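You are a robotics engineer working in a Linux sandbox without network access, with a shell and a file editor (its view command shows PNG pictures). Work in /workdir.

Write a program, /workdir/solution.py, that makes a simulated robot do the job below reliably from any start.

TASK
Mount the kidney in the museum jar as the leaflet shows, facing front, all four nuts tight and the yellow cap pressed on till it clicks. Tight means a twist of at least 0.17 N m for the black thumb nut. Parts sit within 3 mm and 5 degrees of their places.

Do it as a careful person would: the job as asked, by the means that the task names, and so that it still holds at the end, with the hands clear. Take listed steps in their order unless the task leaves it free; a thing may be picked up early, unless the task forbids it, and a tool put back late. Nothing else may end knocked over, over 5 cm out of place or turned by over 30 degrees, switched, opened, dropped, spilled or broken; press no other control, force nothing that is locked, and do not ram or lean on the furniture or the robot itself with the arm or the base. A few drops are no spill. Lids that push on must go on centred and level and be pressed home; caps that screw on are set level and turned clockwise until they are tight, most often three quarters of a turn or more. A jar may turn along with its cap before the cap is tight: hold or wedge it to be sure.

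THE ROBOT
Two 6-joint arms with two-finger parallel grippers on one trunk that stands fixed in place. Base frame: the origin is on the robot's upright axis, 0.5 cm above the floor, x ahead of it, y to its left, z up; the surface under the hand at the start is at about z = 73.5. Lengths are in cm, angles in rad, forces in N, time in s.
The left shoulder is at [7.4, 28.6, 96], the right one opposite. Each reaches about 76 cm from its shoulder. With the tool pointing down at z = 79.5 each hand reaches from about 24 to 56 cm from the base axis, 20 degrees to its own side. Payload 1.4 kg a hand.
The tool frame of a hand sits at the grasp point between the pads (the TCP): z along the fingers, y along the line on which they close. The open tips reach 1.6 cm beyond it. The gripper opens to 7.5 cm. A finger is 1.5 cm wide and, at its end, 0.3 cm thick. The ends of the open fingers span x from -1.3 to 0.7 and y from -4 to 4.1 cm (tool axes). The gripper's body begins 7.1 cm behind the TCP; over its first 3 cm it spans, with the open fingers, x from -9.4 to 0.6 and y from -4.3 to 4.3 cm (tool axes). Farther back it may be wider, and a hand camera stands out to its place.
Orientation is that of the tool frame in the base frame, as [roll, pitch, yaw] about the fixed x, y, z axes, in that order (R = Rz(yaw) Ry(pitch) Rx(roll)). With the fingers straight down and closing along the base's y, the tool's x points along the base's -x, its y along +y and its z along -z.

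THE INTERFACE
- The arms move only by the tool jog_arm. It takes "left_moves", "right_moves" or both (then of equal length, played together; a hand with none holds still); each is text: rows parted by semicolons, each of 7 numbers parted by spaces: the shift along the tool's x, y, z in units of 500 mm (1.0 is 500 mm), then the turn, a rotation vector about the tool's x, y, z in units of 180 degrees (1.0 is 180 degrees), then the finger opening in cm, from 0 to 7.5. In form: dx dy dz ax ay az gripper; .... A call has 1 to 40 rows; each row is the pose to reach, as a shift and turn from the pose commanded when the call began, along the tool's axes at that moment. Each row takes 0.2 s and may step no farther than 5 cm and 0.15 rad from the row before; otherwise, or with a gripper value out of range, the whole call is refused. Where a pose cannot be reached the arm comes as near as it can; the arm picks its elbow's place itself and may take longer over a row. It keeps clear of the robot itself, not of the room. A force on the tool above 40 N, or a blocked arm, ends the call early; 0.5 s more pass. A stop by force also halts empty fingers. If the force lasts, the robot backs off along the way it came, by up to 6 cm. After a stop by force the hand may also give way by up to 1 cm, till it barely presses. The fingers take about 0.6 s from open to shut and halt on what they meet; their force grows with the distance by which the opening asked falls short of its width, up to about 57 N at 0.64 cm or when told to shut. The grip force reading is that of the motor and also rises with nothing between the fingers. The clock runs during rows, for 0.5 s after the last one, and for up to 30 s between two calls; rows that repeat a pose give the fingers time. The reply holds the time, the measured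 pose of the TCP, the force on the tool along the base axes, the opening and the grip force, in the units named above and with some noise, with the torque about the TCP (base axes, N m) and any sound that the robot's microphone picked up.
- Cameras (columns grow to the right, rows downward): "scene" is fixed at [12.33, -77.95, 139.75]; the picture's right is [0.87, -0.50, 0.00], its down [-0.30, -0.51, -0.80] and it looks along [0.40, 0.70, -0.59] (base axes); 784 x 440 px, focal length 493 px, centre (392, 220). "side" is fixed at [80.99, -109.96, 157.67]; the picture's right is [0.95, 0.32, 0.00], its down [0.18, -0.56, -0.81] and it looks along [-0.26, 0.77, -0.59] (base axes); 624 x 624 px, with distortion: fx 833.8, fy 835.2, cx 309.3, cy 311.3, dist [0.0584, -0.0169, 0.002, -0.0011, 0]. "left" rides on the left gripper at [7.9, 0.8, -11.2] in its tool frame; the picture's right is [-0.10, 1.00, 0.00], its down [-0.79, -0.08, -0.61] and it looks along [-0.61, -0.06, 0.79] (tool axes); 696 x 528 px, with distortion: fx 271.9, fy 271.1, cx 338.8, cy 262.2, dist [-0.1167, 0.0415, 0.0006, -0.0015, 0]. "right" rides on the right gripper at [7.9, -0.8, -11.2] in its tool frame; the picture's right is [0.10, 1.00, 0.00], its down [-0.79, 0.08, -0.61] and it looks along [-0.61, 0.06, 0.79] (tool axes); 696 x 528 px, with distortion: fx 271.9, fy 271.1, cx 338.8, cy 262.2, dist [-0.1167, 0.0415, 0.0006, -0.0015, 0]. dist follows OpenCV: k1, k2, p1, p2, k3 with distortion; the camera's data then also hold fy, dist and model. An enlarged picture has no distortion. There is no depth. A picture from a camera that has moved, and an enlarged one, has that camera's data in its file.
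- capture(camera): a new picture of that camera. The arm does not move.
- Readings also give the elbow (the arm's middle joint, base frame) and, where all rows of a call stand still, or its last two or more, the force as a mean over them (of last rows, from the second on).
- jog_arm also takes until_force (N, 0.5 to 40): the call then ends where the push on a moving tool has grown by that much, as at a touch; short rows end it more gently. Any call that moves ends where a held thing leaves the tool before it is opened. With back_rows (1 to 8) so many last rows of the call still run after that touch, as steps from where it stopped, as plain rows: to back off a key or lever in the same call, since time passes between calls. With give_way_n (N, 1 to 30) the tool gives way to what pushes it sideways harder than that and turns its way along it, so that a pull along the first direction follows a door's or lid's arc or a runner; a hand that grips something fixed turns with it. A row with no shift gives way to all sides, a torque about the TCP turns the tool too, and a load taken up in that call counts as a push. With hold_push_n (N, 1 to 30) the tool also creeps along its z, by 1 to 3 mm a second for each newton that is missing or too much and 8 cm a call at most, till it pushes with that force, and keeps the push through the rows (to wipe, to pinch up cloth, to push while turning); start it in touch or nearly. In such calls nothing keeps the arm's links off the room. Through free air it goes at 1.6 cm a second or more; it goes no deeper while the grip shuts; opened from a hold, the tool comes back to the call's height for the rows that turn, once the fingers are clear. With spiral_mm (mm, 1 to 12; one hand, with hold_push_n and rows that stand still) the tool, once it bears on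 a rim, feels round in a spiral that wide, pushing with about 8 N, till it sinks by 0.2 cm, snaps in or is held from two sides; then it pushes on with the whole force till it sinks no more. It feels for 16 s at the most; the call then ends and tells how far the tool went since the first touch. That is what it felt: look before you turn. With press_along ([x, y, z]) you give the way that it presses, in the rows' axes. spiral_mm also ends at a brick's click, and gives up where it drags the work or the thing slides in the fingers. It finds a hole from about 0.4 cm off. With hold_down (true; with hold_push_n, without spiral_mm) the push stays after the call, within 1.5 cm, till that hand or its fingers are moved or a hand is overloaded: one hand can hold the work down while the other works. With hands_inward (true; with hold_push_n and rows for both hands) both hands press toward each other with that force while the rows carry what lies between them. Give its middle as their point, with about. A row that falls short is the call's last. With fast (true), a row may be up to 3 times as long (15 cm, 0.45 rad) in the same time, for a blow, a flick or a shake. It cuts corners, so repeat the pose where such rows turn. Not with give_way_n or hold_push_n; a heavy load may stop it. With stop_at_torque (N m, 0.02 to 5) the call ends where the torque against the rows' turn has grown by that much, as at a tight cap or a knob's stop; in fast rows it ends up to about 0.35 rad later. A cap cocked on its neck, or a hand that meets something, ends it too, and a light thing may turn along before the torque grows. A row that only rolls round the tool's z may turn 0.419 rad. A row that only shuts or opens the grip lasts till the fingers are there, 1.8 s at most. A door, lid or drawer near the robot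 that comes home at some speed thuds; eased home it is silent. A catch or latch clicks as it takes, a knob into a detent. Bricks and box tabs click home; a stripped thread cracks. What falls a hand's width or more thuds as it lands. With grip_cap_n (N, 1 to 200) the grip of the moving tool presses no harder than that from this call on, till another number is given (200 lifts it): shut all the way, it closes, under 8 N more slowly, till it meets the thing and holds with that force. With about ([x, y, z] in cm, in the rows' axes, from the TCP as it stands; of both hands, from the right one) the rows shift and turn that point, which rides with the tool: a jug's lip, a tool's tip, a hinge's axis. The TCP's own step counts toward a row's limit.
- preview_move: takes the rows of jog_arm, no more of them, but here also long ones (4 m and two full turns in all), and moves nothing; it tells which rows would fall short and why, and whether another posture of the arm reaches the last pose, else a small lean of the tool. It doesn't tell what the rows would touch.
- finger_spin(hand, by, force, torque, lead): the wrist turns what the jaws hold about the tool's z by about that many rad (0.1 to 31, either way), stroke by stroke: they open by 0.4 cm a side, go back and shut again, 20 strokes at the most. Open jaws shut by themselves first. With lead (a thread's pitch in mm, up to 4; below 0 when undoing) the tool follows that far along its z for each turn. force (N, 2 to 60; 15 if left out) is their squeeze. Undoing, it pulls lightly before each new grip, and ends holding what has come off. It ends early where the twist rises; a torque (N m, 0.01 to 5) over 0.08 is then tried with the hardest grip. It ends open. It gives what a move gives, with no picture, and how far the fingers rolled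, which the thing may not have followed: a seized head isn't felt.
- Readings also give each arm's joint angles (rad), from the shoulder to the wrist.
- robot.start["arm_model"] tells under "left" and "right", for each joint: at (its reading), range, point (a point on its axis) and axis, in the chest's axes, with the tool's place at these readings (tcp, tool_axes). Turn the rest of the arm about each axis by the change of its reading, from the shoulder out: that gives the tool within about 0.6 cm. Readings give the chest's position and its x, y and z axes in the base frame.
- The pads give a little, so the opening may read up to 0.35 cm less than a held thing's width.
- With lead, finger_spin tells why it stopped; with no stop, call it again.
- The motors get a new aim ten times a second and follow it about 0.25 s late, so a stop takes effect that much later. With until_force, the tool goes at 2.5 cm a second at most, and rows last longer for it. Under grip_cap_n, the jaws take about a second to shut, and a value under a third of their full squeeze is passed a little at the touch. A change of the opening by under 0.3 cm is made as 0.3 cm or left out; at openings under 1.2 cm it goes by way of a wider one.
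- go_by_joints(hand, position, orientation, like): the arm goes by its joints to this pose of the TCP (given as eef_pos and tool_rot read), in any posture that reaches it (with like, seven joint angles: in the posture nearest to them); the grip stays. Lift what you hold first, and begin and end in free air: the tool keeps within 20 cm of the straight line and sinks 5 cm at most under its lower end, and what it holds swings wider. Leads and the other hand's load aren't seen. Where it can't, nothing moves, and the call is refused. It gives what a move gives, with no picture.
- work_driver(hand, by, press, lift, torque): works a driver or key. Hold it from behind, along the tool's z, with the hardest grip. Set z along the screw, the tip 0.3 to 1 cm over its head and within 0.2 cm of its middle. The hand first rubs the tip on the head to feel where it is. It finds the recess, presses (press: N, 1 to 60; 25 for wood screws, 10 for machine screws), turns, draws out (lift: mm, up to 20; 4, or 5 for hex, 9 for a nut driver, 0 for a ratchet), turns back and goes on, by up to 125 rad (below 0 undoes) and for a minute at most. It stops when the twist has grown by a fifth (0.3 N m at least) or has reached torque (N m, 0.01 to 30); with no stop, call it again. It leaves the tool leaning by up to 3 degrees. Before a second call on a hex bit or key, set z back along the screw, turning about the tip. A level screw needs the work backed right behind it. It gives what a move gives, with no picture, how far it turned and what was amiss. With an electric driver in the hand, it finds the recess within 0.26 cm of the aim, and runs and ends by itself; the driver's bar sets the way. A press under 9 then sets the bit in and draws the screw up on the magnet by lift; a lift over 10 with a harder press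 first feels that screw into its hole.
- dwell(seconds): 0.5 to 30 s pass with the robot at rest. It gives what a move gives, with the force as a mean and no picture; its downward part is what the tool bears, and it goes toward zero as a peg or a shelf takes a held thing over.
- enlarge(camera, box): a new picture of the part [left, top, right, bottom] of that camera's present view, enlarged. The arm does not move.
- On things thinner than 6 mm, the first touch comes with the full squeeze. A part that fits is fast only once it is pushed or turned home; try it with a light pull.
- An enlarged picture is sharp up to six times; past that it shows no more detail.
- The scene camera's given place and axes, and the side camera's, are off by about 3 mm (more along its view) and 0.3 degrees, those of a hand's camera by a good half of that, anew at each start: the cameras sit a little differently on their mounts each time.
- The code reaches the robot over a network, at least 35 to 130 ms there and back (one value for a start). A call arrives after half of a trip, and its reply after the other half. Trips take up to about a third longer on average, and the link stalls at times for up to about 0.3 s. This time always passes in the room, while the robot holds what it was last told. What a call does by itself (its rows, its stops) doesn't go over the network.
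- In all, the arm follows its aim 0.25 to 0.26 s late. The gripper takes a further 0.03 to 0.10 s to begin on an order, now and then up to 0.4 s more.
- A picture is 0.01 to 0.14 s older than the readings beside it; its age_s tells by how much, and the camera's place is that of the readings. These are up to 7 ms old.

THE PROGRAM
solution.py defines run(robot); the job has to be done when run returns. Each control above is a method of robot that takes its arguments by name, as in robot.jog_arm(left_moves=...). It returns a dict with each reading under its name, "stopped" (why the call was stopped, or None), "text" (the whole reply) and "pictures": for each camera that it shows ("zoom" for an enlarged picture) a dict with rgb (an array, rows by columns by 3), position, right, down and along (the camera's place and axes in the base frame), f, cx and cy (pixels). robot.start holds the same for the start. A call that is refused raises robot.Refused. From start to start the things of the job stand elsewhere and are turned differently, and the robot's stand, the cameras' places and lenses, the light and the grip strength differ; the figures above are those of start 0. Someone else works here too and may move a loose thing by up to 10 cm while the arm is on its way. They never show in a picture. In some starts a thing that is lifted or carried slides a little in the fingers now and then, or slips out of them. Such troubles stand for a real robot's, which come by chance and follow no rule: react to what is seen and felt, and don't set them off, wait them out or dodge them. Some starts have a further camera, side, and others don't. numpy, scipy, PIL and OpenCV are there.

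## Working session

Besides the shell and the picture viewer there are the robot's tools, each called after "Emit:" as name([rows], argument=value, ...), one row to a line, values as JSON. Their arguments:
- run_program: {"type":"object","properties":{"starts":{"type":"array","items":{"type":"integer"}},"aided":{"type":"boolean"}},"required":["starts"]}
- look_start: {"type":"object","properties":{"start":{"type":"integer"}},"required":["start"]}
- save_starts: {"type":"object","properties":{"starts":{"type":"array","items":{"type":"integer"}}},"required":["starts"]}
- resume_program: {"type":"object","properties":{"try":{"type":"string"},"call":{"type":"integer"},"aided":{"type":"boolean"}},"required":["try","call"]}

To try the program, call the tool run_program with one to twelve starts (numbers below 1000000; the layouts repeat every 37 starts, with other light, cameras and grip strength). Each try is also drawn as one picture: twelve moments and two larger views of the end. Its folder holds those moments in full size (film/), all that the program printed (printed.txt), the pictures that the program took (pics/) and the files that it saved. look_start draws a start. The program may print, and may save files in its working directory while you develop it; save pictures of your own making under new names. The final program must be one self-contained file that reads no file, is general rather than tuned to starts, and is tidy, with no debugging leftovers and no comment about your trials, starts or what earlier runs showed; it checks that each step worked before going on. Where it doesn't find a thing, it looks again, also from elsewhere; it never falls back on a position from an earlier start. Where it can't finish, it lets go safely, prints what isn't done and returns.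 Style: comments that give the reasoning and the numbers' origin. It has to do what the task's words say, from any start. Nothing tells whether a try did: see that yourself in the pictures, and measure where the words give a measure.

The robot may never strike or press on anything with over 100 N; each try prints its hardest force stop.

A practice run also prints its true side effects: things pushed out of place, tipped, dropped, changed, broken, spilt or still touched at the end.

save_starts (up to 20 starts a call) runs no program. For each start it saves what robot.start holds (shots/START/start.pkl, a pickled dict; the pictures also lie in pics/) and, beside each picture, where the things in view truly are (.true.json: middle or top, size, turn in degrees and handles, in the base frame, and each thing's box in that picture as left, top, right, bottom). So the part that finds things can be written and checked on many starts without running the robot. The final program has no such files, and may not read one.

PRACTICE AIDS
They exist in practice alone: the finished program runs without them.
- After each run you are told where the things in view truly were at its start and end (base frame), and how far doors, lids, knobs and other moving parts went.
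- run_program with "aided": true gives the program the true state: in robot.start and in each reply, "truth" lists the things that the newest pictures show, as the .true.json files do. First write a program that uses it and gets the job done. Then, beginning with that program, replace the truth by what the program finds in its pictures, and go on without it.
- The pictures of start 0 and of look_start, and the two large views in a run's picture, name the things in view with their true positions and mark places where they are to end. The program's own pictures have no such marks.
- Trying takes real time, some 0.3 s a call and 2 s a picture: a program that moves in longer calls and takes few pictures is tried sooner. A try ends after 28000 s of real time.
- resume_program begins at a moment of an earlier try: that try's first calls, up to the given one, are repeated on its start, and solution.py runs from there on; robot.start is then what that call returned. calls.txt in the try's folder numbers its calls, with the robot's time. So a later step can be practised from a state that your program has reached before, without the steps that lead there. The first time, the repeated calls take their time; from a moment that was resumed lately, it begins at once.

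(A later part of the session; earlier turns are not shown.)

```bash
cd /workdir; ls; python - <<'E'
import json,glob,pickle,numpy as np, cv2, scipy
print(np.__version__, cv2.__version__, scipy.__version__)
for s in range(37):
    try: d=pickle.load(open(f'shots/{s}/start.pkl','rb'))
    except Exception as e: continue
    T={}
    for f in glob.glob(f'shots/{s}/pics/*.true.json'):
        for t in json.load(open(f))['things']:
            T[(t['name'],tuple(t['centre']))]=t
    print(s, list(d['pictures']), d['pictures']['scene']['position'], d['pictures']['scene']['along'],d['pictures']['scene']['f'], d['pictures']['scene']['rgb'].shape, d['pictures']['left']['f'], d['pictures']['left']['rgb'].shape, d['left_eef_pos'], d['right_eef_pos'])
    print('    ', '; '.join(f"{k[0].split()[-1]} {k[1]} {t['yaw']}" for k,t in sorted(T.items())))
E
```

```text
pics
shots
start0
2.3.5 4.12.0 1.16.1
0 ['scene', 'right', 'left', 'side'] [ 12.33 -77.95 139.75] [ 0.4024  0.697  -0.5935] 493.1 (440, 784, 3) 271.9 (528, 696, 3) [27.19, 3.66, 99.54] [29.37, -15.82, 99.46]
     nut (35.1, -21.5, 74.2) 26.0; nut (39.3, -16.7, 74.2) 158.0; nut (44.5, -24.4, 74.2) 146.0; nut (45.5, -19.0, 74.2) -27.0; plate (73.2, 9.0, 79.9) -118.0; lid (54.9, -39.5, 74.9) 77.0; rest (43.6, 21.0, 74.2) -111.0; mount (67.0, 12.3, 79.9) -118.0; jar (50.3, -6.7, 81.8) -96.0; gasket (43.6, 21.0, 75.1) -111.0; cap (35.7, -38.6, 74.3) -18.0
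1 ['scene', 'right', 'left', 'side'] [  4.83  30.53 174.65] [ 0.3858 -0.4129 -0.825 ] 495.3 (440, 784, 3) 271.9 (528, 696, 3) [26.8, 5.84, 100.36] [23.54, -49.62, 100.26]
     nut (34.9, -16.2, 75.0) 149.0; nut (40.0, -24.8, 75.0) -8.0; nut (43.7, -30.6, 75.0) -1.0; nut (47.5, -26.7, 75.0) -2.0; plate (60.4, 19.0, 80.7) -66.0; lid (65.1, -30.7, 75.8) 169.0; rest (38.1, 20.3, 75.0) -87.0; mount (53.9, 16.1, 80.7) -66.0; jar (53.6, -7.4, 82.7) -79.0; holder (57.1, 17.5, 76.0) -66.0; gasket (38.1, 20.3, 75.9) -87.0; cap (51.1, -34.7, 75.1) 16.0
2 ['scene', 'right', 'left', 'side'] [ 86.12 -55.84 163.91] [-0.313   0.5069 -0.8032] 448.1 (440, 784, 3) 271.9 (528, 696, 3) [31.48, 11.05, 99.1] [25.78, -46.94, 98.82]
     nut (35.4, -24.3, 73.7) -110.0; nut (42.1, -4.7, 73.7) 30.0; nut (43.4, -12.8, 73.7) -28.0; nut (50.9, -17.0, 73.7) -13.0; plate (64.3, 24.2, 79.4) -83.0; lid (62.9, -30.3, 74.4) -54.0; rest (40.3, 19.0, 73.7) -92.0; mount (57.3, 23.4, 79.4) -83.0; tooth (60.4, -59.7, 76.3) -90.0; jar (54.3, -0.4, 81.4) -90.0; holder (60.7, 23.8, 74.7) -83.0; gasket (40.3, 19.0, 74.6) -92.0; cap (42.7, -28.0, 73.8) -36.0
3 ['scene', 'right', 'left', 'side'] [ 43.12 -78.64 142.05] [ 0.04    0.7941 -0.6065] 498.4 (440, 784, 3) 271.9 (528, 696, 3) [24.24, 12.63, 103.36] [26.26, -7.9, 100.8]
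     nut (31.9, -8.2, 75.5) -21.0; nut (35.1, -22.7, 75.5) 9.0; nut (35.5, -2.5, 75.5) -37.0; nut (39.4, -12.5, 75.5) 24.0; plate (68.9, 21.7, 81.2) -94.0; lid (59.5, -14.2, 76.2) -155.0; rest (35.8, 31.5, 75.5) -119.0; mount (61.8, 22.2, 81.2) -94.0; jar (49.9, 5.3, 83.2) -82.0; gasket (35.8, 31.5, 76.4) -119.0; cap (37.3, -33.1, 75.6) -45.0
4 ['scene', 'right', 'left', 'side'] [ 54.63 -62.92 162.68] [-0.0309  0.6822 -0.7306] 557.4 (440, 784, 3) 271.9 (528, 696, 3) [29.79, 15.89, 100.29] [28.65, -42.54, 99.9]
     nut (35.7, -12.3, 74.9) 26.0; nut (39.5, -3.1, 74.9) 3.0; nut (41.2, -9.3, 74.9) 32.0; nut (48.3, -7.5, 74.9) 14.0; plate (64.5, 33.5, 80.6) -89.0; lid (60.5, -10.9, 75.6) -92.0; rest (39.6, 35.5, 74.9) -43.0; mount (57.4, 33.4, 80.6) -89.0; jar (51.3, 9.1, 82.6) -75.0; holder (60.9, 33.5, 75.9) -89.0; gasket (39.6, 35.5, 75.8) -43.0; cap (40.1, -17.1, 75.0) 80.0
5 ['scene', 'right', 'left', 'side'] [ 79.73 -60.06 162.34] [-0.2266  0.6036 -0.7644] 509.0 (440, 784, 3) 271.9 (528, 696, 3) [29.58, 15.73, 99.12] [27.01, -45.39, 102.32]
     nut (48.7, -4.5, 73.8) 68.0; nut (50.7, -19.2, 73.8) 12.0; nut (52.4, -25.2, 73.8) 125.0; nut (65.1, -8.8, 73.8) -33.0; plate (52.6, 28.0, 79.5) -52.0; lid (78.5, -15.4, 74.5) -133.0; rest (34.2, 19.4, 73.8) -72.0; mount (47.0, 23.7, 79.5) -52.0; jar (57.1, 3.3, 81.5) -60.0; holder (49.7, 25.8, 74.8) -52.0; gasket (34.2, 19.4, 74.7) -72.0; cap (57.9, -23.8, 73.9) -110.0
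6 ['scene', 'right', 'left', 'side'] [ 43.63 -52.52 171.91] [ 0.0791  0.5557 -0.8276] 526.4 (440, 784, 3) 271.9 (528, 696, 3) [32.61, 22.31, 99.88] [26.35, -7.06, 99.91]
     nut (38.3, -8.7, 74.6) 0.0; nut (40.2, 2.7, 74.6) -66.0; nut (41.7, -15.2, 74.6) -18.0; nut (45.4, -4.9, 74.6) 8.0; plate (70.9, 27.8, 80.3) -88.0; lid (59.3, -14.0, 75.3) -98.0; rest (48.0, 32.0, 74.6) -72.0; mount (63.8, 27.6, 80.3) -88.0; jar (55.9, 9.0, 82.2) -90.0; holder (67.3, 27.7, 75.6) -88.0; gasket (48.0, 32.0, 75.5) -72.0; cap (40.2, -22.4, 74.7) 103.0
7 ['scene', 'right', 'left', 'side'] [ 46.65 -77.72 146.68] [ 0.0059  0.7441 -0.6681] 465.2 (440, 784, 3) 271.9 (528, 696, 3) [30.28, 14.13, 99.7] [30.39, -14.49, 99.91]
     nut (30.3, -16.2, 74.4) -31.0; nut (31.0, -8.3, 74.4) 56.0; nut (35.3, -14.9, 74.4) 17.0; nut (42.0, -13.4, 74.4) 124.0; plate (66.4, 21.6, 80.1) -81.0; lid (55.4, -32.8, 75.1) 145.0; rest (39.4, 30.3, 74.4) -111.0; mount (59.4, 20.4, 80.1) -81.0; jar (49.7, 1.4, 82.1) -92.0; holder (62.9, 21.0, 75.4) -81.0; gasket (39.4, 30.3, 75.3) -111.0; cap (41.9, -23.2, 74.5) -16.0
8 ['scene', 'right', 'left', 'side'] [ 36.78  54.58 176.37] [ 0.152  -0.5181 -0.8417] 573.1 (440, 784, 3) 271.9 (528, 696, 3) [28.27, 43.29, 99.66] [23.66, -49.14, 102.39]
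     nut (45.0, -22.9, 74.5) -2.0; nut (46.1, -27.2, 74.5) -1.0; nut (47.2, -15.0, 74.5) 40.0; nut (50.8, -21.3, 74.5) -1.0; plate (78.3, 15.1, 80.2) -123.0; lid (66.0, -27.1, 75.3) 146.0; rest (53.7, 22.7, 74.5) -71.0; mount (72.4, 18.9, 80.2) -123.0; gasket (53.7, 22.7, 75.4) -71.0; cap (51.2, -47.4, 74.6) -131.0
9 ['scene', 'right', 'left', 'side'] [ 41.53  51.48 164.5 ] [ 0.1272 -0.5318 -0.8372] 512.5 (440, 784, 3) 271.9 (528, 696, 3) [30.48, 13.52, 99.5] [30.29, -13.92, 99.44]
     nut (45.9, -20.4, 74.2) 8.0; nut (47.0, -9.6, 74.2) -18.0; nut (47.8, -4.3, 74.2) -2.0; nut (54.5, -22.4, 74.2) 39.0; plate (66.2, 25.8, 79.9) -106.0; lid (72.2, -23.7, 74.9) -25.0; rest (45.4, 21.9, 74.2) -89.0; mount (59.4, 27.8, 79.8) -106.0; jar (59.9, 2.2, 81.8) -88.0; holder (62.7, 26.8, 75.2) -106.0; gasket (45.4, 21.9, 75.1) -89.0; cap (51.4, -36.2, 74.3) 114.0
10 ['scene', 'right', 'left', 'side'] [  8.74 -81.14 185.34] [ 0.2778  0.6103 -0.7419] 604.4 (440, 784, 3) 271.9 (528, 696, 3) [26.18, 45.9, 98.83] [30.84, -13.58, 99.28]
     nut (36.9, -3.7, 73.7) 60.0; nut (37.0, -16.3, 73.7) 81.0; nut (42.1, -9.0, 73.7) 19.0; nut (43.8, -15.5, 73.7) 7.0; plate (70.3, 21.1, 79.4) -73.0; lid (54.9, -21.2, 74.5) -77.0; rest (38.1, 22.7, 73.7) -81.0; mount (63.6, 19.0, 79.4) -73.0; jar (52.3, 1.3, 81.4) -92.0; gasket (38.1, 22.7, 74.6) -81.0; cap (38.9, -29.3, 73.8) -84.0
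11 ['scene', 'right', 'left', 'side'] [ 44.08 -92.63 141.98] [ 0.0131  0.8107 -0.5854] 512.0 (440, 784, 3) 271.9 (528, 696, 3) [27.26, 2.45, 100.51] [28.9, -26.74, 100.44]
     nut (28.8, -23.3, 75.1) 23.0; nut (34.0, -35.2, 75.1) 0.0; nut (34.6, -25.3, 75.1) 77.0; nut (38.0, -30.5, 75.1) -30.0; plate (56.8, 16.5, 80.8) -93.0; lid (51.5, -31.5, 75.9) 99.0; rest (38.1, 13.2, 75.1) -96.0; mount (49.8, 16.8, 80.8) -93.0; jar (48.2, -7.5, 82.8) -96.0; holder (53.3, 16.7, 76.1) -93.0; gasket (38.1, 13.2, 76.0) -96.0; cap (42.4, -44.3, 75.2) 134.0
12 ['scene', 'right', 'left', 'side'] [ 93.49   1.53 168.89] [-0.4933 -0.1248 -0.8609] 553.6 (440, 784, 3) 271.9 (528, 696, 3) [26.36, 6.26, 99.56] [33.63, -20.85, 99.3]
     nut (30.9, -13.2, 74.0) -36.0; nut (34.8, -19.4, 74.0) 64.0; nut (37.5, -25.9, 74.0) -46.0; nut (39.6, -18.9, 74.0) 159.0; plate (67.2, 10.8, 79.7) -82.0; lid (47.4, -32.7, 74.7) 79.0; rest (41.3, 19.0, 74.0) -108.0; mount (60.2, 9.9, 79.7) -82.0; jar (50.8, -7.3, 81.7) -102.0; gasket (41.3, 19.0, 74.9) -108.0; cap (33.0, -38.9, 74.1) -37.0
13 ['scene', 'right', 'left', 'side'] [  58.46 -106.92  177.78] [-0.0243  0.7346 -0.678 ] 604.4 (440, 784, 3) 271.9 (528, 696, 3) [26.24, 8.0, 99.94] [25.52, -46.97, 102.62]
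     nut (35.0, -18.9, 74.6) -140.0; nut (50.7, -12.2, 74.6) 3.0; nut (51.0, -20.7, 74.6) 115.0; nut (55.2, -16.5, 74.6) 10.0; plate (62.9, 24.6, 80.3) -63.0; lid (61.8, -32.4, 75.3) -66.0; rest (38.3, 27.5, 74.6) -55.0; mount (56.6, 21.3, 80.3) -63.0; jar (51.3, 0.1, 82.3) -83.0; holder (59.7, 22.9, 75.6) -63.0; gasket (38.3, 27.5, 75.5) -55.0; cap (49.0, -33.7, 74.7) -30.0
14 ['scene', 'right', 'left', 'side'] [ 15.96 -74.04 149.56] [ 0.4046  0.6626 -0.6302] 541.5 (440, 784, 3) 271.9 (528, 696, 3) [26.19, 46.7, 100.71] [25.76, -9.3, 100.75]
     nut (34.5, -21.7, 75.5) -77.0; nut (36.7, -14.6, 75.5) -13.0; nut (39.9, -3.6, 75.5) -16.0; nut (45.0, -3.0, 75.5) -33.0; plate (69.9, 15.8, 81.2) -103.0; lid (65.5, -34.3, 76.2) -104.0; rest (51.5, 26.3, 75.5) -115.0; mount (63.0, 17.4, 81.2) -103.0; jar (56.5, -1.3, 83.2) -102.0; gasket (51.5, 26.3, 76.4) -115.0; cap (43.3, -32.5, 75.6) 107.0
15 ['scene', 'right', 'left', 'side'] [ 53.19  59.56 173.76] [-0.0047 -0.5581 -0.8298] 551.5 (440, 784, 3) 271.9 (528, 696, 3) [27.5, 45.06, 100.51] [24.79, -47.96, 100.43]
     nut (40.0, -9.7, 75.4) -46.0; nut (42.1, -28.1, 75.4) 104.0; nut (44.2, -15.4, 75.4) -179.0; nut (50.5, -20.9, 75.4) -17.0; plate (75.7, 19.1, 81.1) -74.0; tooth (57.1, -64.2, 78.5) -103.0; lid (58.5, -29.7, 76.1) 81.0; rest (51.7, 24.3, 75.4) -101.0; tooth (49.3, -68.4, 78.3) -103.0; mount (68.9, 17.2, 81.0) -74.0; tooth (50.6, -62.7, 78.0) -103.0; tooth (55.8, -69.8, 78.0) -103.0; tooth (48.0, -74.0, 78.1) -103.0; gasket (51.7, 24.3, 76.3) -101.0; holder (51.9, -71.9, 76.5) -103.0; cap (47.7, -28.9, 75.5) 136.0
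16 ['scene', 'right', 'left', 'side'] [ 38.86  82.26 198.66] [ 0.0748 -0.5787 -0.8121] 604.4 (440, 784, 3) 271.9 (528, 696, 3) [25.75, 46.63, 99.56] [26.37, -45.95, 102.39]
     nut (32.3, -21.9, 74.6) 40.0; nut (38.9, -20.3, 74.6) -24.0; nut (39.9, -9.1, 74.6) 87.0; nut (47.1, -19.2, 74.6) 151.0; plate (66.9, 26.4, 80.3) -75.0; tooth (60.7, -58.3, 77.7) -93.0; lid (57.0, -23.7, 75.3) 91.0; rest (44.0, 21.8, 74.6) -93.0; tooth (53.9, -63.8, 77.5) -93.0; mount (60.1, 24.6, 80.3) -75.0; tooth (54.1, -58.0, 77.2) -93.0; tooth (53.6, -69.6, 77.3) -93.0; gasket (44.0, 21.8, 75.5) -93.0; cap (32.0, -16.8, 74.7) -97.0
17 ['scene', 'right', 'left', 'side'] [ 26.75 -87.5  141.04] [ 0.2647  0.8025 -0.5347] 579.0 (440, 784, 3) 271.9 (528, 696, 3) [25.87, 8.59, 100.21] [30.52, -13.32, 100.13]
     nut (33.3, -10.6, 74.9) -27.0; nut (33.9, -16.2, 74.9) -3.0; nut (34.1, -3.6, 74.9) 28.0; nut (38.7, -23.1, 74.9) -123.0; plate (66.9, 23.0, 80.6) -105.0; lid (67.8, -24.1, 75.6) -80.0; rest (37.3, 25.6, 74.9) -87.0; mount (60.1, 24.7, 80.6) -105.0; jar (51.2, 2.0, 82.5) -85.0; gasket (37.3, 25.6, 75.8) -87.0; cap (41.3, -30.4, 75.0) 134.0
18 ['scene', 'right', 'left', 'side'] [ 18.5   46.33 172.03] [ 0.285  -0.5516 -0.7839] 550.7 (440, 784, 3) 271.9 (528, 696, 3) [28.96, 42.18, 100.07] [22.65, -50.07, 100.02]
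     nut (29.2, -28.4, 74.8) -9.0; nut (45.4, -31.3, 74.8) 156.0; nut (47.0, -20.6, 74.8) -39.0; nut (52.5, -26.2, 74.8) 15.0; plate (67.7, 11.7, 80.5) -75.0; tooth (50.8, -68.0, 78.0) -103.0; lid (37.7, -6.7, 75.5) -104.0; rest (42.1, 13.2, 74.8) -107.0; tooth (43.0, -72.2, 77.7) -103.0; mount (60.9, 9.8, 80.5) -75.0; tooth (44.3, -66.5, 77.4) -103.0; tooth (49.4, -73.7, 77.4) -103.0; tooth (41.7, -77.8, 77.6) -103.0; gasket (42.1, 13.2, 75.7) -107.0; holder (45.6, -75.7, 75.9) -103.0; cap (37.6, -24.5, 74.9) -173.0
19 ['scene', 'right', 'left', 'side'] [ 72.83 -62.08 160.73] [-0.2858  0.5464 -0.7873] 442.1 (440, 784, 3) 271.9 (528, 696, 3) [24.82, 48.14, 100.3] [27.31, -44.36, 100.09]
     nut (32.0, -13.4, 75.1) 7.0; nut (33.9, -4.6, 75.1) -24.0; nut (38.4, -10.8, 75.1) 18.0; nut (47.6, -11.8, 75.1) -36.0; plate (62.5, 22.5, 80.8) -121.0; tooth (55.9, -55.4, 78.2) -96.0; lid (50.5, -28.2, 75.8) 55.0; rest (41.8, 29.9, 75.1) -87.0; tooth (48.8, -60.5, 78.0) -96.0; mount (56.4, 26.1, 80.7) -121.0; tooth (49.4, -54.8, 77.7) -96.0; tooth (55.4, -61.2, 77.7) -96.0; tooth (48.2, -66.3, 77.8) -96.0; gasket (41.8, 29.9, 76.0) -87.0; holder (51.8, -63.8, 76.2) -96.0; cap (38.2, -17.7, 75.2) 24.0
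20 ['scene', 'right', 'left', 'side'] [ 49.13  79.86 151.89] [-0.0245 -0.7281 -0.685 ] 563.0 (440, 784, 3) 271.9 (528, 696, 3) [26.64, 45.74, 101.36] [29.84, -14.86, 99.23]
     nut (33.1, -22.1, 73.9) 62.0; nut (33.1, -12.8, 73.9) 9.0; nut (41.4, -13.2, 73.9) 5.0; nut (43.0, -1.5, 73.9) 11.0; plate (70.9, 17.6, 79.6) -102.0; lid (59.3, -23.8, 74.6) -21.0; rest (39.9, 27.5, 73.9) -75.0; mount (64.0, 19.1, 79.6) -102.0; jar (53.0, 0.0, 81.6) -93.0; gasket (39.9, 27.5, 74.8) -75.0; cap (50.6, -36.6, 74.0) 15.0
21 ['scene', 'right', 'left', 'side'] [ 57.23 -79.58 147.04] [-0.045   0.7456 -0.6649] 484.8 (440, 784, 3) 271.9 (528, 696, 3) [26.12, 7.81, 100.47] [32.84, -21.92, 100.39]
     nut (35.4, -19.9, 75.1) 14.0; nut (37.7, -28.7, 75.1) 17.0; nut (42.0, -13.8, 75.1) 31.0; nut (52.2, -18.5, 75.1) -1.0; plate (60.5, 16.8, 80.8) -110.0; lid (59.6, -32.0, 75.8) 46.0; rest (39.5, 17.6, 75.1) -67.0; mount (53.9, 19.2, 80.8) -110.0; jar (54.1, -3.3, 82.8) -86.0; holder (57.1, 18.0, 76.1) -110.0; gasket (39.5, 17.6, 76.0) -67.0; cap (46.0, -37.9, 75.2) -43.0
22 ['scene', 'right', 'left', 'side'] [ 34.92 -76.53 149.34] [ 0.1978  0.728  -0.6564] 510.8 (440, 784, 3) 271.9 (528, 696, 3) [27.62, 44.72, 101.9] [28.83, -16.98, 99.36]
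     nut (37.7, -21.2, 74.1) 13.0; nut (41.1, -12.1, 74.1) 68.0; nut (43.3, -20.6, 74.1) 11.0; nut (49.5, -19.5, 74.1) -10.0; plate (67.1, 21.2, 79.8) -76.0; lid (61.8, -30.6, 74.8) -17.0; rest (41.3, 18.9, 74.1) -88.0; mount (60.2, 19.6, 79.8) -76.0; jar (55.9, -4.0, 81.7) -92.0; gasket (41.3, 18.9, 75.0) -88.0; cap (42.6, -28.5, 74.2) -29.0
23 ['scene', 'right', 'left', 'side'] [  -7.53 -133.09  197.03] [ 0.348   0.6776 -0.6479] 604.4 (440, 784, 3) 271.9 (528, 696, 3) [29.41, 40.79, 98.83] [30.34, -24.88, 99.02]
     nut (33.1, -24.6, 73.7) -29.0; nut (39.4, -18.7, 73.7) 3.0; nut (39.9, -36.8, 73.7) -15.0; nut (54.0, -25.0, 73.7) -49.0; plate (70.4, 12.3, 79.4) -79.0; lid (70.5, -9.5, 74.4) 175.0; rest (41.8, 16.8, 73.7) -87.0; mount (63.4, 10.9, 79.4) -79.0; jar (53.3, -11.0, 81.4) -96.0; gasket (41.8, 16.8, 74.6) -87.0; cap (34.5, -45.8, 73.8) -17.0
24 ['scene', 'right', 'left', 'side'] [ 41.39 -59.91 174.33] [ 0.1383  0.5035 -0.8528] 530.6 (440, 784, 3) 271.9 (528, 696, 3) [27.0, 44.8, 100.54] [24.93, -47.67, 103.06]
     nut (38.4, -22.5, 75.3) -4.0; nut (39.7, -17.4, 75.3) 1.0; nut (45.0, -10.2, 75.3) -38.0; nut (45.1, -26.7, 75.3) 2.0; plate (70.4, 12.4, 81.0) -106.0; lid (65.1, -31.9, 76.0) 27.0; rest (47.0, 20.7, 75.3) -101.0; mount (63.6, 14.3, 81.0) -106.0; gasket (47.0, 20.7, 76.2) -101.0; cap (44.0, -20.4, 75.4) 91.0
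25 ['scene', 'right', 'left', 'side'] [ 98.59 -48.96 150.03] [-0.5605  0.496  -0.6632] 487.9 (440, 784, 3) 271.9 (528, 696, 3) [21.09, 51.26, 103.28] [29.55, -40.33, 99.95]
     nut (31.7, 5.7, 75.1) 134.0; nut (33.9, -0.4, 75.1) 14.0; nut (39.1, -9.2, 75.1) 35.0; nut (49.2, -15.5, 75.1) -147.0; plate (59.1, 38.9, 80.8) -69.0; lid (61.5, -12.0, 75.8) 169.0; rest (33.2, 39.1, 75.1) -59.0; tooth (64.9, -50.3, 78.0) -81.0; mount (52.5, 36.3, 80.7) -69.0; tooth (63.9, -44.5, 77.7) -81.0; tooth (65.8, -56.0, 77.8) -81.0; gasket (33.2, 39.1, 76.0) -59.0; cap (49.6, -24.9, 75.2) -57.0
26 ['scene', 'right', 'left', 'side'] [ 41.68  81.5  152.49] [-0.0394 -0.6365 -0.7702] 536.9 (440, 784, 3) 271.9 (528, 696, 3) [26.43, 29.26, 99.37] [30.7, -37.22, 99.07]
     nut (37.8, 1.5, 74.1) 25.0; nut (39.1, -8.9, 74.1) 22.0; nut (41.9, 13.3, 74.1) -1.0; nut (47.3, -0.7, 74.1) -140.0; plate (53.4, 44.8, 79.8) -88.0; lid (60.9, 0.9, 74.9) 15.0; rest (33.3, 42.4, 74.1) -81.0; tooth (65.5, -44.8, 77.0) -82.0; mount (46.3, 44.5, 79.8) -88.0; tooth (64.7, -39.0, 76.7) -82.0; jar (51.0, 18.9, 81.8) -82.0; holder (49.8, 44.7, 75.1) -88.0; tooth (66.3, -50.5, 76.9) -82.0; gasket (33.3, 42.4, 75.0) -81.0; cap (44.3, -11.3, 74.2) -164.0
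27 ['scene', 'right', 'left', 'side'] [ 33.33  75.57 158.18] [ 0.1655 -0.6811 -0.7132] 604.4 (440, 784, 3) 271.9 (528, 696, 3) [24.2, 48.75, 100.64] [28.05, -43.95, 100.54]
     nut (41.3, -9.3, 75.5) 22.0; nut (41.8, 2.9, 75.5) -7.0; nut (45.9, -12.9, 75.5) 15.0; nut (52.1, -8.1, 75.5) 2.0; plate (71.6, 31.9, 81.2) -78.0; lid (62.6, -20.6, 76.2) 165.0; rest (50.5, 27.3, 75.5) -75.0; tooth (61.2, -59.6, 78.4) -94.0; mount (64.6, 30.5, 81.1) -78.0; tooth (61.6, -53.8, 78.1) -94.0; tooth (60.9, -65.4, 78.2) -94.0; gasket (50.5, 27.3, 76.4) -75.0; cap (38.6, -22.4, 75.6) 154.0
28 ['scene', 'right', 'left', 'side'] [ 43.04  58.72 173.77] [ 0.0153 -0.5773 -0.8164] 537.6 (440, 784, 3) 271.9 (528, 696, 3) [26.81, 45.44, 100.84] [30.78, -13.24, 100.94]
     nut (31.8, -13.3, 75.7) -23.0; nut (34.0, -7.0, 75.7) -9.0; nut (38.4, -12.0, 75.7) 18.0; nut (38.7, -18.0, 75.7) 2.0; plate (72.7, 16.9, 81.4) -111.0; lid (56.4, -26.4, 76.4) 66.0; rest (52.0, 20.8, 75.7) -127.0; mount (66.1, 19.4, 81.3) -111.0; jar (52.5, -1.6, 83.3) -98.0; gasket (52.0, 20.8, 76.6) -127.0; cap (38.7, -29.7, 75.8) -11.0
29 ['scene', 'right', 'left', 'side'] [ 47.46  77.27 137.4 ] [-0.083  -0.8136 -0.5755] 519.5 (440, 784, 3) 271.9 (528, 696, 3) [30.44, 12.89, 99.73] [29.66, -15.57, 99.65]
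     nut (30.5, -7.3, 74.4) -27.0; nut (31.4, -19.3, 74.4) -66.0; nut (36.6, -19.7, 74.4) -20.0; nut (36.7, -12.6, 74.4) -19.0; plate (60.2, 13.8, 80.1) -126.0; lid (52.1, -28.3, 75.1) 98.0; rest (37.8, 24.0, 74.4) -90.0; mount (54.5, 18.0, 80.0) -126.0; jar (50.0, -3.9, 82.0) -95.0; holder (57.3, 15.9, 75.4) -126.0; gasket (37.8, 24.0, 75.3) -90.0; cap (31.1, -25.6, 74.5) -42.0
30 ['scene', 'right', 'left', 'side'] [ 22.24 -80.51 158.4 ] [ 0.2915  0.6609 -0.6915] 538.6 (440, 784, 3) 271.9 (528, 696, 3) [28.92, 42.49, 100.71] [28.57, -17.15, 100.94]
     nut (31.7, -27.8, 75.6) -35.0; nut (37.1, -31.4, 75.6) 107.0; nut (37.1, -18.3, 75.6) 17.0; nut (42.0, -21.2, 75.6) -7.0; plate (65.8, 11.8, 81.3) -104.0; lid (57.3, -30.6, 76.3) -33.0; rest (42.6, 16.4, 75.6) -108.0; mount (59.0, 13.6, 81.3) -104.0; jar (51.9, -6.8, 83.3) -97.0; gasket (42.6, 16.4, 76.5) -108.0; cap (29.6, -33.5, 75.7) 103.0
31 ['scene', 'right', 'left', 'side'] [ 47.04  48.86 168.67] [ 0.0602 -0.5233 -0.85  ] 478.9 (440, 784, 3) 271.9 (528, 696, 3) [26.69, 6.3, 99.54] [31.05, -24.41, 99.51]
     nut (39.1, -19.7, 74.2) -43.0; nut (43.8, -15.2, 74.2) -34.0; nut (50.6, -21.8, 74.2) -52.0; nut (56.2, -23.5, 74.2) 17.0; plate (67.3, 15.9, 79.9) -91.0; lid (56.1, -36.0, 74.9) -16.0; rest (48.1, 22.0, 74.2) -114.0; mount (60.3, 16.0, 79.9) -91.0; jar (55.7, -8.2, 81.9) -102.0; gasket (48.1, 22.0, 75.1) -114.0; cap (44.5, -47.0, 74.3) -95.0
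32 ['scene', 'right', 'left', 'side'] [ 38.16 -67.35 167.  ] [ 0.1451  0.6119 -0.7775] 507.6 (440, 784, 3) 271.9 (528, 696, 3) [25.83, 9.14, 99.84] [26.66, -45.97, 99.78]
     nut (34.8, -21.9, 74.5) 36.0; nut (35.0, -12.2, 74.5) -152.0; nut (40.3, -8.4, 74.5) -9.0; nut (42.2, -16.3, 74.5) -25.0; plate (59.5, 24.6, 80.2) -124.0; lid (60.3, -27.8, 75.3) -72.0; rest (36.1, 23.7, 74.5) -71.0; tooth (61.7, -61.5, 77.4) -85.0; mount (53.6, 28.6, 80.2) -124.0; tooth (61.2, -55.7, 77.1) -85.0; jar (50.7, 2.9, 82.2) -85.0; holder (56.5, 26.6, 75.5) -124.0; gasket (36.1, 23.7, 75.4) -71.0; cap (47.6, -24.1, 74.6) 167.0
33 ['scene', 'right', 'left', 'side'] [ 43.31  71.7  186.88] [-0.02   -0.6323 -0.7744] 604.4 (440, 784, 3) 271.9 (528, 696, 3) [31.05, 29.96, 100.06] [26.72, -28.98, 100.11]
     nut (29.7, -35.6, 74.8) -35.0; nut (31.3, -29.9, 74.8) 47.0; nut (39.4, -31.7, 74.8) -7.0; nut (52.3, -33.5, 74.8) -2.0; plate (61.5, 0.9, 80.5) -116.0; lid (49.8, -50.0, 75.5) 48.0; rest (40.4, 13.0, 74.8) -103.0; mount (55.1, 4.0, 80.5) -116.0; jar (49.8, -16.8, 82.5) -100.0; gasket (40.4, 13.0, 75.7) -103.0; cap (37.8, -46.8, 74.9) 109.0
34 ['scene', 'right', 'left', 'side'] [ 92.95  42.92 159.16] [-0.4297 -0.444  -0.7863] 501.0 (440, 784, 3) 271.9 (528, 696, 3) [32.88, 22.05, 99.12] [27.53, -44.4, 98.95]
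     nut (35.1, -2.8, 73.8) -8.0; nut (40.8, -10.7, 73.8) -33.0; nut (48.6, -16.4, 73.8) -4.0; nut (49.1, -9.8, 73.8) 5.0; plate (63.0, 29.6, 79.5) -122.0; tooth (60.7, -53.8, 77.0) -94.0; lid (59.4, -26.8, 74.5) 88.0; rest (40.7, 30.8, 73.8) -109.0; tooth (53.7, -59.1, 76.7) -94.0; mount (57.0, 33.3, 79.5) -122.0; tooth (54.1, -53.3, 76.4) -94.0; jar (52.4, 6.2, 81.5) -94.0; holder (59.9, 31.5, 74.8) -122.0; tooth (53.3, -64.9, 76.6) -94.0; gasket (40.7, 30.8, 74.7) -109.0; cap (30.1, -28.9, 73.9) 42.0
35 ['scene', 'right', 'left', 'side'] [ 39.32 -47.67 163.6 ] [ 0.2678  0.5028 -0.8219] 410.6 (440, 784, 3) 271.9 (528, 696, 3) [32.11, 22.98, 99.3] [26.73, -6.65, 99.31]
     nut (37.7, -3.4, 74.0) 20.0; nut (42.8, 6.5, 74.0) 13.0; nut (43.2, -2.1, 74.0) -28.0; nut (46.7, -13.6, 74.0) -25.0; plate (70.1, 36.6, 79.7) -64.0; lid (64.0, -17.4, 74.7) 84.0; rest (47.1, 37.7, 74.0) -66.0; mount (63.7, 33.6, 79.7) -64.0; jar (57.3, 10.3, 81.7) -87.0; holder (66.8, 35.1, 75.0) -64.0; gasket (47.1, 37.7, 74.9) -66.0; cap (44.9, -27.2, 74.1) -36.0
36 ['scene', 'right', 'left', 'side'] [103.78  59.85 199.1 ] [-0.3828 -0.3981 -0.8337] 604.4 (440, 784, 3) 271.9 (528, 696, 3) [25.55, 9.93, 100.92] [30.91, -12.93, 100.91]
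     nut (38.2, -7.0, 75.6) -42.0; nut (40.4, 0.3, 75.6) 7.0; nut (43.5, -25.7, 75.6) -130.0; nut (44.0, -15.1, 75.6) -101.0; plate (70.4, 21.0, 81.3) -112.0; lid (54.6, -20.6, 76.3) 76.0; rest (43.6, 31.1, 75.6) -127.0; mount (63.8, 23.6, 81.3) -112.0; jar (53.6, 3.4, 83.3) -95.0; gasket (43.6, 31.1, 76.5) -127.0; cap (37.4, -33.6, 75.7) 112.0
```

```bash
cd /workdir; mkdir -p v; python - <<'E'
import cv2,numpy as np
for k in range(1):
    ims=[cv2.imread(f'shots/{s}/pics/000_scene.png') for s in range(1,13)]
    for s,im in zip(range(1,13),ims): cv2.putText(im,str(s),(10,30),0,1,(0,255,0),2)
    M=np.vstack([np.hstack(ims[i*3:i*3+3]) for i in range(4)])
    cv2.imwrite('v/m.jpg',cv2.resize(M,None,fx=0.8,fy=0.8,interpolation=cv2.INTER_AREA))
E
cat > solution.py <<'E'
def run(robot):
    for box in ([480,85,740,345],[520,90,640,190],[485,150,605,250],[580,130,720,270],[520,200,660,340],[320,150,440,280],[370,115,450,200],[260,160,330,215],[440,295,555,395],[325,270,410,330],[375,370,410,400]):
        r=robot.enlarge(camera="scene",box=box)
        print(r["text"], {k:(v if k!='rgb' else v.shape) for k,v in r["pictures"]["zoom"].items()})
    for box in ([260,210,400,390],[410,220,530,345],[215,435,360,560],[195,350,295,415],[140,435,180,470]):
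        r=robot.enlarge(camera="side",box=box)
    for box in ([235,235,365,390],[410,175,540,275],[175,195,250,275]):
        r=robot.enlarge(camera="left",box=box)
        print(r["text"], {k:(v if k!='rgb' else v.shape) for k,v in r["pictures"]["zoom"].items()})
E
```

```text
(no output)
```

View /workdir/v/m.jpg

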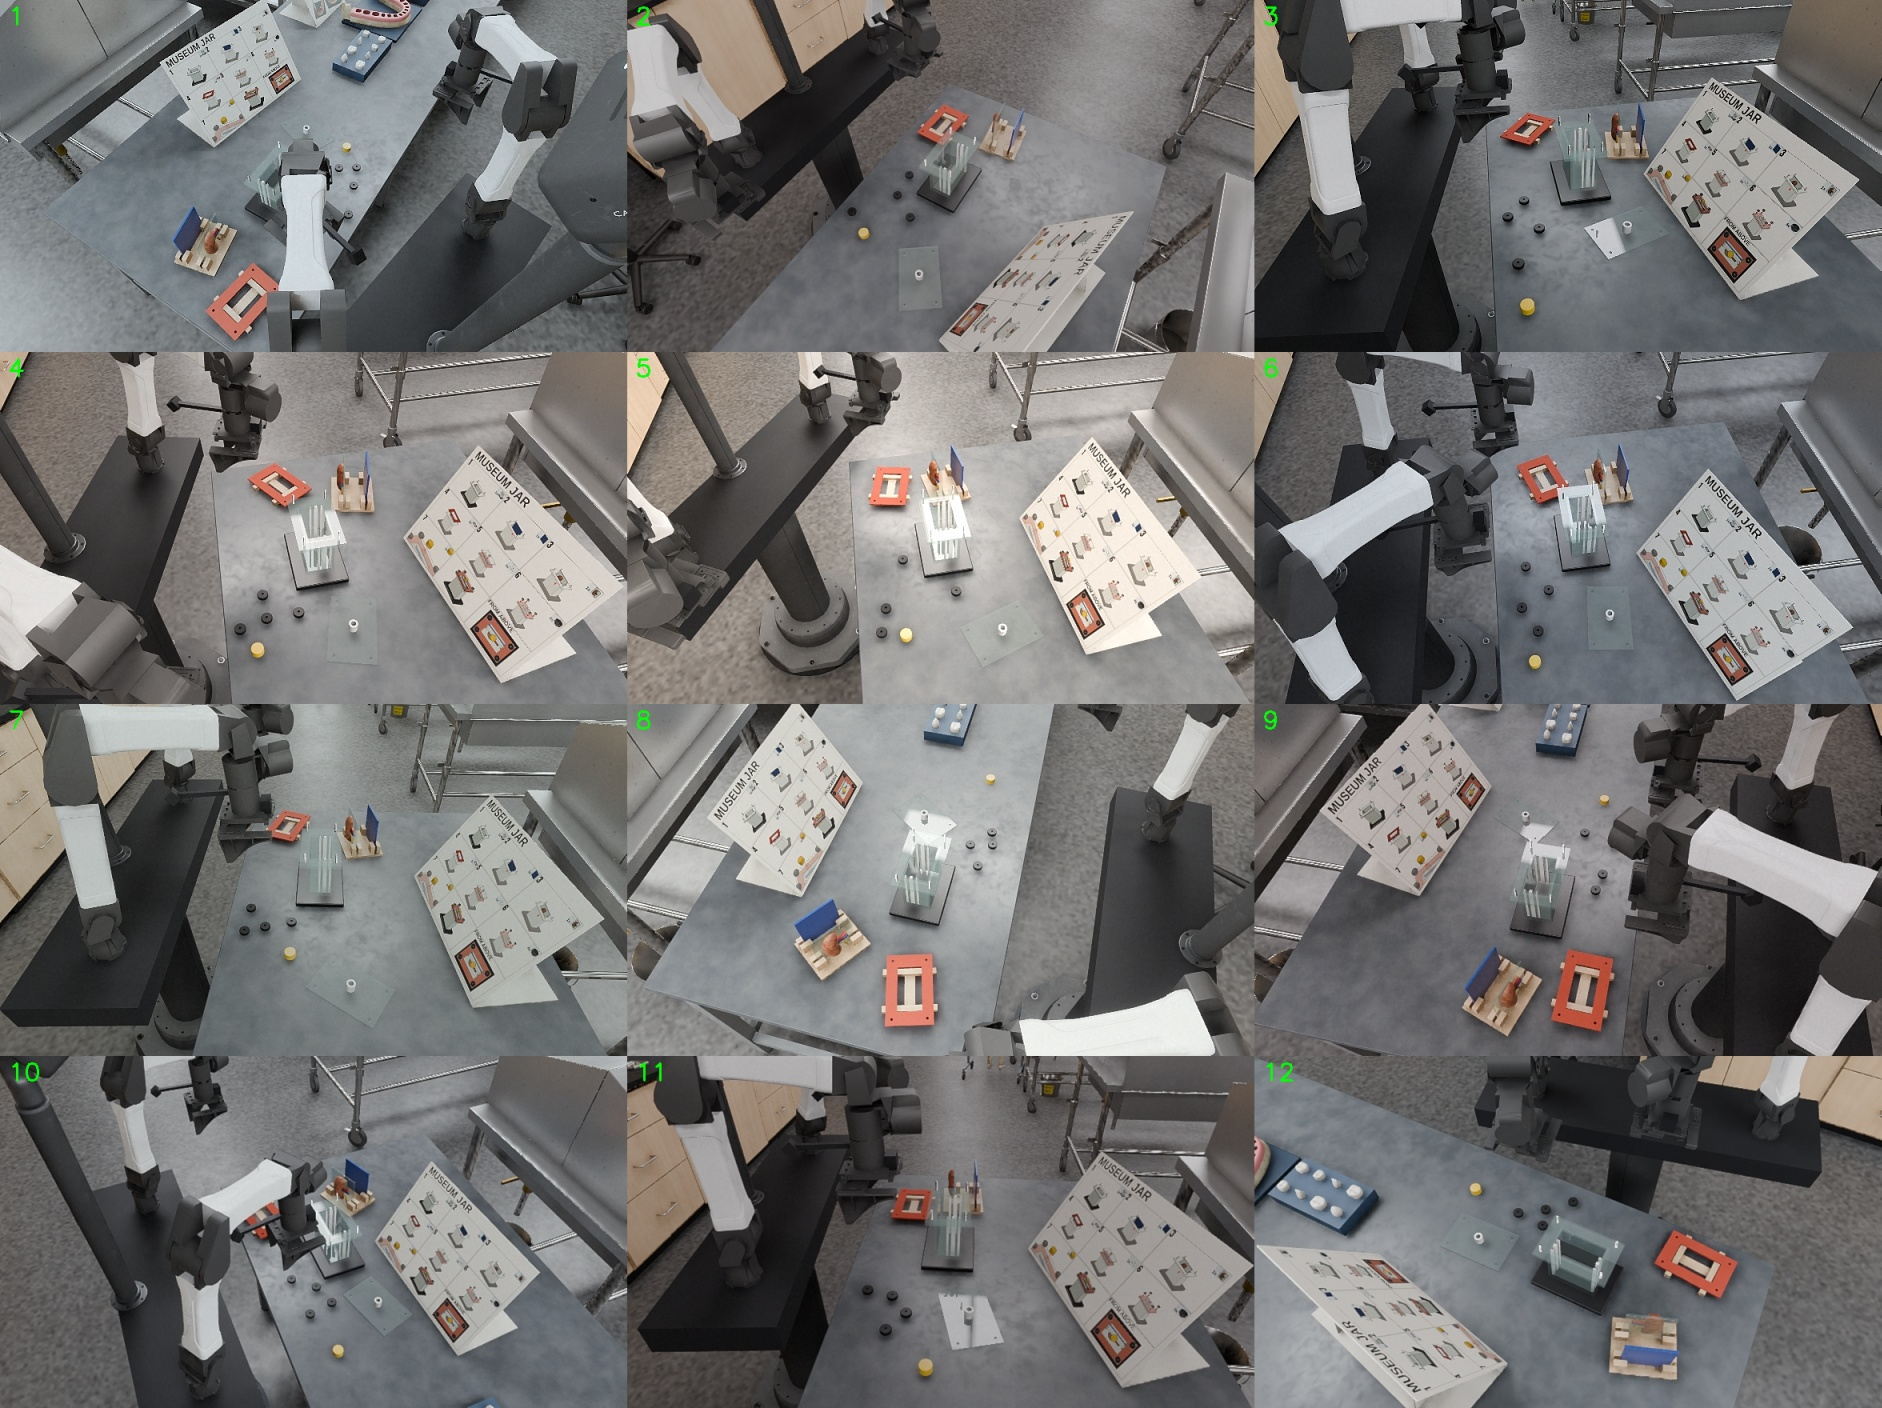

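Emit:
run_program(starts=[0])

```text
start 0: the program ran to its end; ended at 1 s after 19 calls; force stops 0; side effects: none; picture: runs/003_start0/film.png
truly, at the start (base frame, cm): blue backing plate middle [73.2, 9.0, 79.9], turned -118.0 degrees; kidney mount middle [67.0, 12.3, 79.9], turned -118.0 degrees; red fibre gasket middle [43.6, 21.0, 75.1], turned -111.0 degrees; clear jar lid middle [54.9, -39.5, 74.9], turned 77.0 degrees; black thumb nut middle [39.3, -16.7, 74.2], turned 158.0 degrees; black thumb nut middle [35.1, -21.5, 74.2], turned 26.0 degrees; black thumb nut middle [45.5, -19.0, 74.2], turned -27.0 degrees; black thumb nut middle [44.5, -24.4, 74.2], turned 146.0 degrees; yellow filler cap middle [35.7, -38.6, 74.3], turned -18.0 degrees; museum jar middle [50.3, -6.7, 81.8], turned -96.0 degrees; gasket rest middle [43.6, 21.0, 74.2], turned -111.0 degrees
truly, at the end (base frame, cm): blue backing plate middle [73.2, 9.0, 79.9], turned -118.0 degrees; kidney mount middle [67.0, 12.3, 79.9], turned -118.0 degrees; red fibre gasket middle [43.6, 21.0, 75.1], turned -111.0 degrees; clear jar lid middle [54.9, -39.5, 74.9], turned 77.0 degrees; black thumb nut middle [39.3, -16.7, 74.2], turned 158.0 degrees; black thumb nut middle [35.1, -21.5, 74.2], turned 26.0 degrees; black thumb nut middle [45.5, -19.0, 74.2], turned -27.0 degrees; black thumb nut middle [44.5, -24.4, 74.2], turned 146.0 degrees; yellow filler cap middle [35.7, -38.6, 74.3], turned -18.0 degrees; museum jar middle [50.3, -6.7, 81.8], turned -96.0 degrees; gasket rest middle [43.6, 21.0, 74.2], turned -111.0 degrees
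697 , -0.5935]), 'f': 1668.9, 'cx': 432.6, 'cy': 236.9, 'age_s': 0.077, 'rgb': (440, 784, 3)}
5.18 times; it has an f, cx and cy of its own {'position': array([ 12.33, -77.95, 139.75]), 'right': array([ 0.866, -0.5  ,  0.   ]), 'down': array([-0.2967, -0.514 , -0.8048]), 'along': array([ 0.4024,  0.697 , -0.5935]), 'f': 2552.4, 'cx': 298.8, 'cy': 543.5, 'age_s': 0.071, 'rgb': (440, 784, 3)}
8.00 times; it has an f, cx and cy of its own {'position': array([ 12.33, -77.95, 139.75]), 'right': array([ 0.866, -0.5  ,  0.   ]), 'down': array([-0.2967, -0.514 , -0.8048]), 'along': array([ 0.4024,  0.697 , -0.5935]), 'f': 3944.6, 'cx': 1168.0, 'cy': 480.0, 'age_s': 0.074, 'rgb': (440, 784, 3)}
4.40 times; it has an f, cx and cy of its own {'position': array([ 12.33, -77.95, 139.75]), 'right': array([ 0.866, -0.5  ,  0.   ]), 'down': array([-0.2967, -0.514 , -0.8048]), 'along': array([ 0.4024,  0.697 , -0.5935]), 'f': 2169.5, 'cx': -72.2, 'cy': -330.0, 'age_s': 0.078, 'rgb': (440, 784, 3)}
7.33 times; it has an f, cx and cy of its own {'position': array([ 12.33, -77.95, 139.75]), 'right': array([ 0.866, -0.5  ,  0.   ]), 'down': array([-0.2967, -0.514 , -0.8048]), 'along': array([ 0.4024,  0.697 , -0.5935]), 'f': 3615.9, 'cx': 571.7, 'cy': -366.7, 'age_s': 0.071, 'rgb': (440, 784, 3)}
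14.67 times; it has an f, cx and cy of its own {'position': array([ 12.33, -77.95, 139.75]), 'right': array([ 0.866, -0.5  ,  0.   ]), 'down': array([-0.2967, -0.514 , -0.8048]), 'along': array([ 0.4024,  0.697 , -0.5935]), 'f': 7231.7, 'cx': 384.7, 'cy': -2200.0, 'age_s': 0.065, 'rgb': (440, 784, 3)}
3.25 times; it has an f, cx and cy of its own {'position': array([ 19.28,   4.55, 110.82]), 'right': array([0.1003, 0.9949, 0.0033]), 'down': array([ 0.7813, -0.0807,  0.6189]), 'along': array([ 0.616 , -0.0595, -0.7855]), 'f': 884.8, 'cx': 479.2, 'cy': 90.2, 'age_s': 0.028, 'rgb': (524, 696, 3)}
4.83 times; it has an f, cx and cy of its own {'position': array([ 19.28,   4.55, 110.82]), 'right': array([0.1003, 0.9949, 0.0033]), 'down': array([ 0.7813, -0.0807,  0.6189]), 'along': array([ 0.616 , -0.0595, -0.7855]), 'f': 1313.1, 'cx': -347.2, 'cy': 455.7, 'age_s': 0.031, 'rgb': (524, 696, 3)}
6.25 times; it has an f, cx and cy of its own {'position': array([ 19.28,   4.55, 110.82]), 'right': array([0.1003, 0.9949, 0.0033]), 'down': array([ 0.7813, -0.0807,  0.6189]), 'along': array([ 0.616 , -0.0595, -0.7855]), 'f': 1698.2, 'cx': 1162.5, 'cy': 440.5, 'age_s': 0.045, 'rgb': (524, 696, 3)}
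```

```bash
cd /workdir; ls runs/003_start0 runs/003_start0/*; cat runs/003_start0/calls.txt; python - <<'E'
import cv2,numpy as np,glob
f=sorted(glob.glob('runs/003_start0/pics/*zoom*.png'))
print(f)
ims=[cv2.imread(x) for x in f]
cv2.imwrite('v/a.png',np.vstack([np.hstack(ims[1:3]),np.hstack(ims[3:5])]))
cv2.imwrite('v/b.png',np.vstack([np.hstack(ims[5:7]),np.hstack(ims[7:9]),np.hstack(ims[9:11])]))
cv2.imwrite('v/c.png',np.vstack([np.hstack(ims[11:13]),np.hstack(ims[13:15])]))
cv2.imwrite('v/d.png',np.hstack(ims[16:19]))
E
```

```text
runs/003_start0/calls.txt
runs/003_start0/film.png
runs/003_start0/printed.txt
runs/003_start0/solution.py

runs/003_start0:
calls.txt
film
film.png
pics
printed.txt
solution.py

runs/003_start0/film:
00_0s.png
01_0s.png
02_0s.png
03_0s.png
04_0s.png
05_0s.png
06_1s.png
07_1s.png
08_1s.png
09_1s.png
10_1s.png
11_1s.png

runs/003_start0/pics:
000_left.json
000_left.png
000_right.json
000_right.png
000_scene.json
000_scene.png
000_side.json
000_side.png
001_zoom.json
001_zoom.png
002_zoom.json
002_zoom.png
003_zoom.json
003_zoom.png
004_zoom.json
004_zoom.png
005_zoom.json
005_zoom.png
006_zoom.json
006_zoom.png
007_zoom.json
007_zoom.png
008_zoom.json
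008_zoom.png
009_zoom.json
009_zoom.png
010_zoom.json
010_zoom.png
011_zoom.json
011_zoom.png
012_zoom.json
012_zoom.png
013_zoom.json
013_zoom.png
014_zoom.json
014_zoom.png
015_zoom.json
015_zoom.png
016_zoom.json
016_zoom.png
017_zoom.json
017_zoom.png
018_zoom.json
018_zoom.png
019_zoom.json
019_zoom.png
1 0.1 s enlarge
2 0.1 s enlarge
3 0.2 s enlarge
4 0.2 s enlarge
5 0.3 s enlarge
6 0.4 s enlarge
7 0.4 s enlarge
8 0.5 s enlarge
9 0.6 s enlarge
10 0.6 s enlarge
11 0.7 s enlarge
12 0.8 s enlarge
13 0.8 s enlarge
14 0.9 s enlarge
15 1.0 s enlarge
16 1.0 s enlarge
17 1.1 s enlarge
18 1.1 s enlarge
19 1.3 s enlarge
['runs/003_start0/pics/001_zoom.png', 'runs/003_start0/pics/002_zoom.png', 'runs/003_start0/pics/003_zoom.png', 'runs/003_start0/pics/004_zoom.png', 'runs/003_start0/pics/005_zoom.png', 'runs/003_start0/pics/006_zoom.png', 'runs/003_start0/pics/007_zoom.png', 'runs/003_start0/pics/008_zoom.png', 'runs/003_start0/pics/009_zoom.png', 'runs/003_start0/pics/010_zoom.png', 'runs/003_start0/pics/011_zoom.png', 'runs/003_start0/pics/012_zoom.png', 'runs/003_start0/pics/013_zoom.png', 'runs/003_start0/pics/014_zoom.png', 'runs/003_start0/pics/015_zoom.png', 'runs/003_start0/pics/016_zoom.png', 'runs/003_start0/pics/017_zoom.png', 'runs/003_start0/pics/018_zoom.png', 'runs/003_start0/pics/019_zoom.png']
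```

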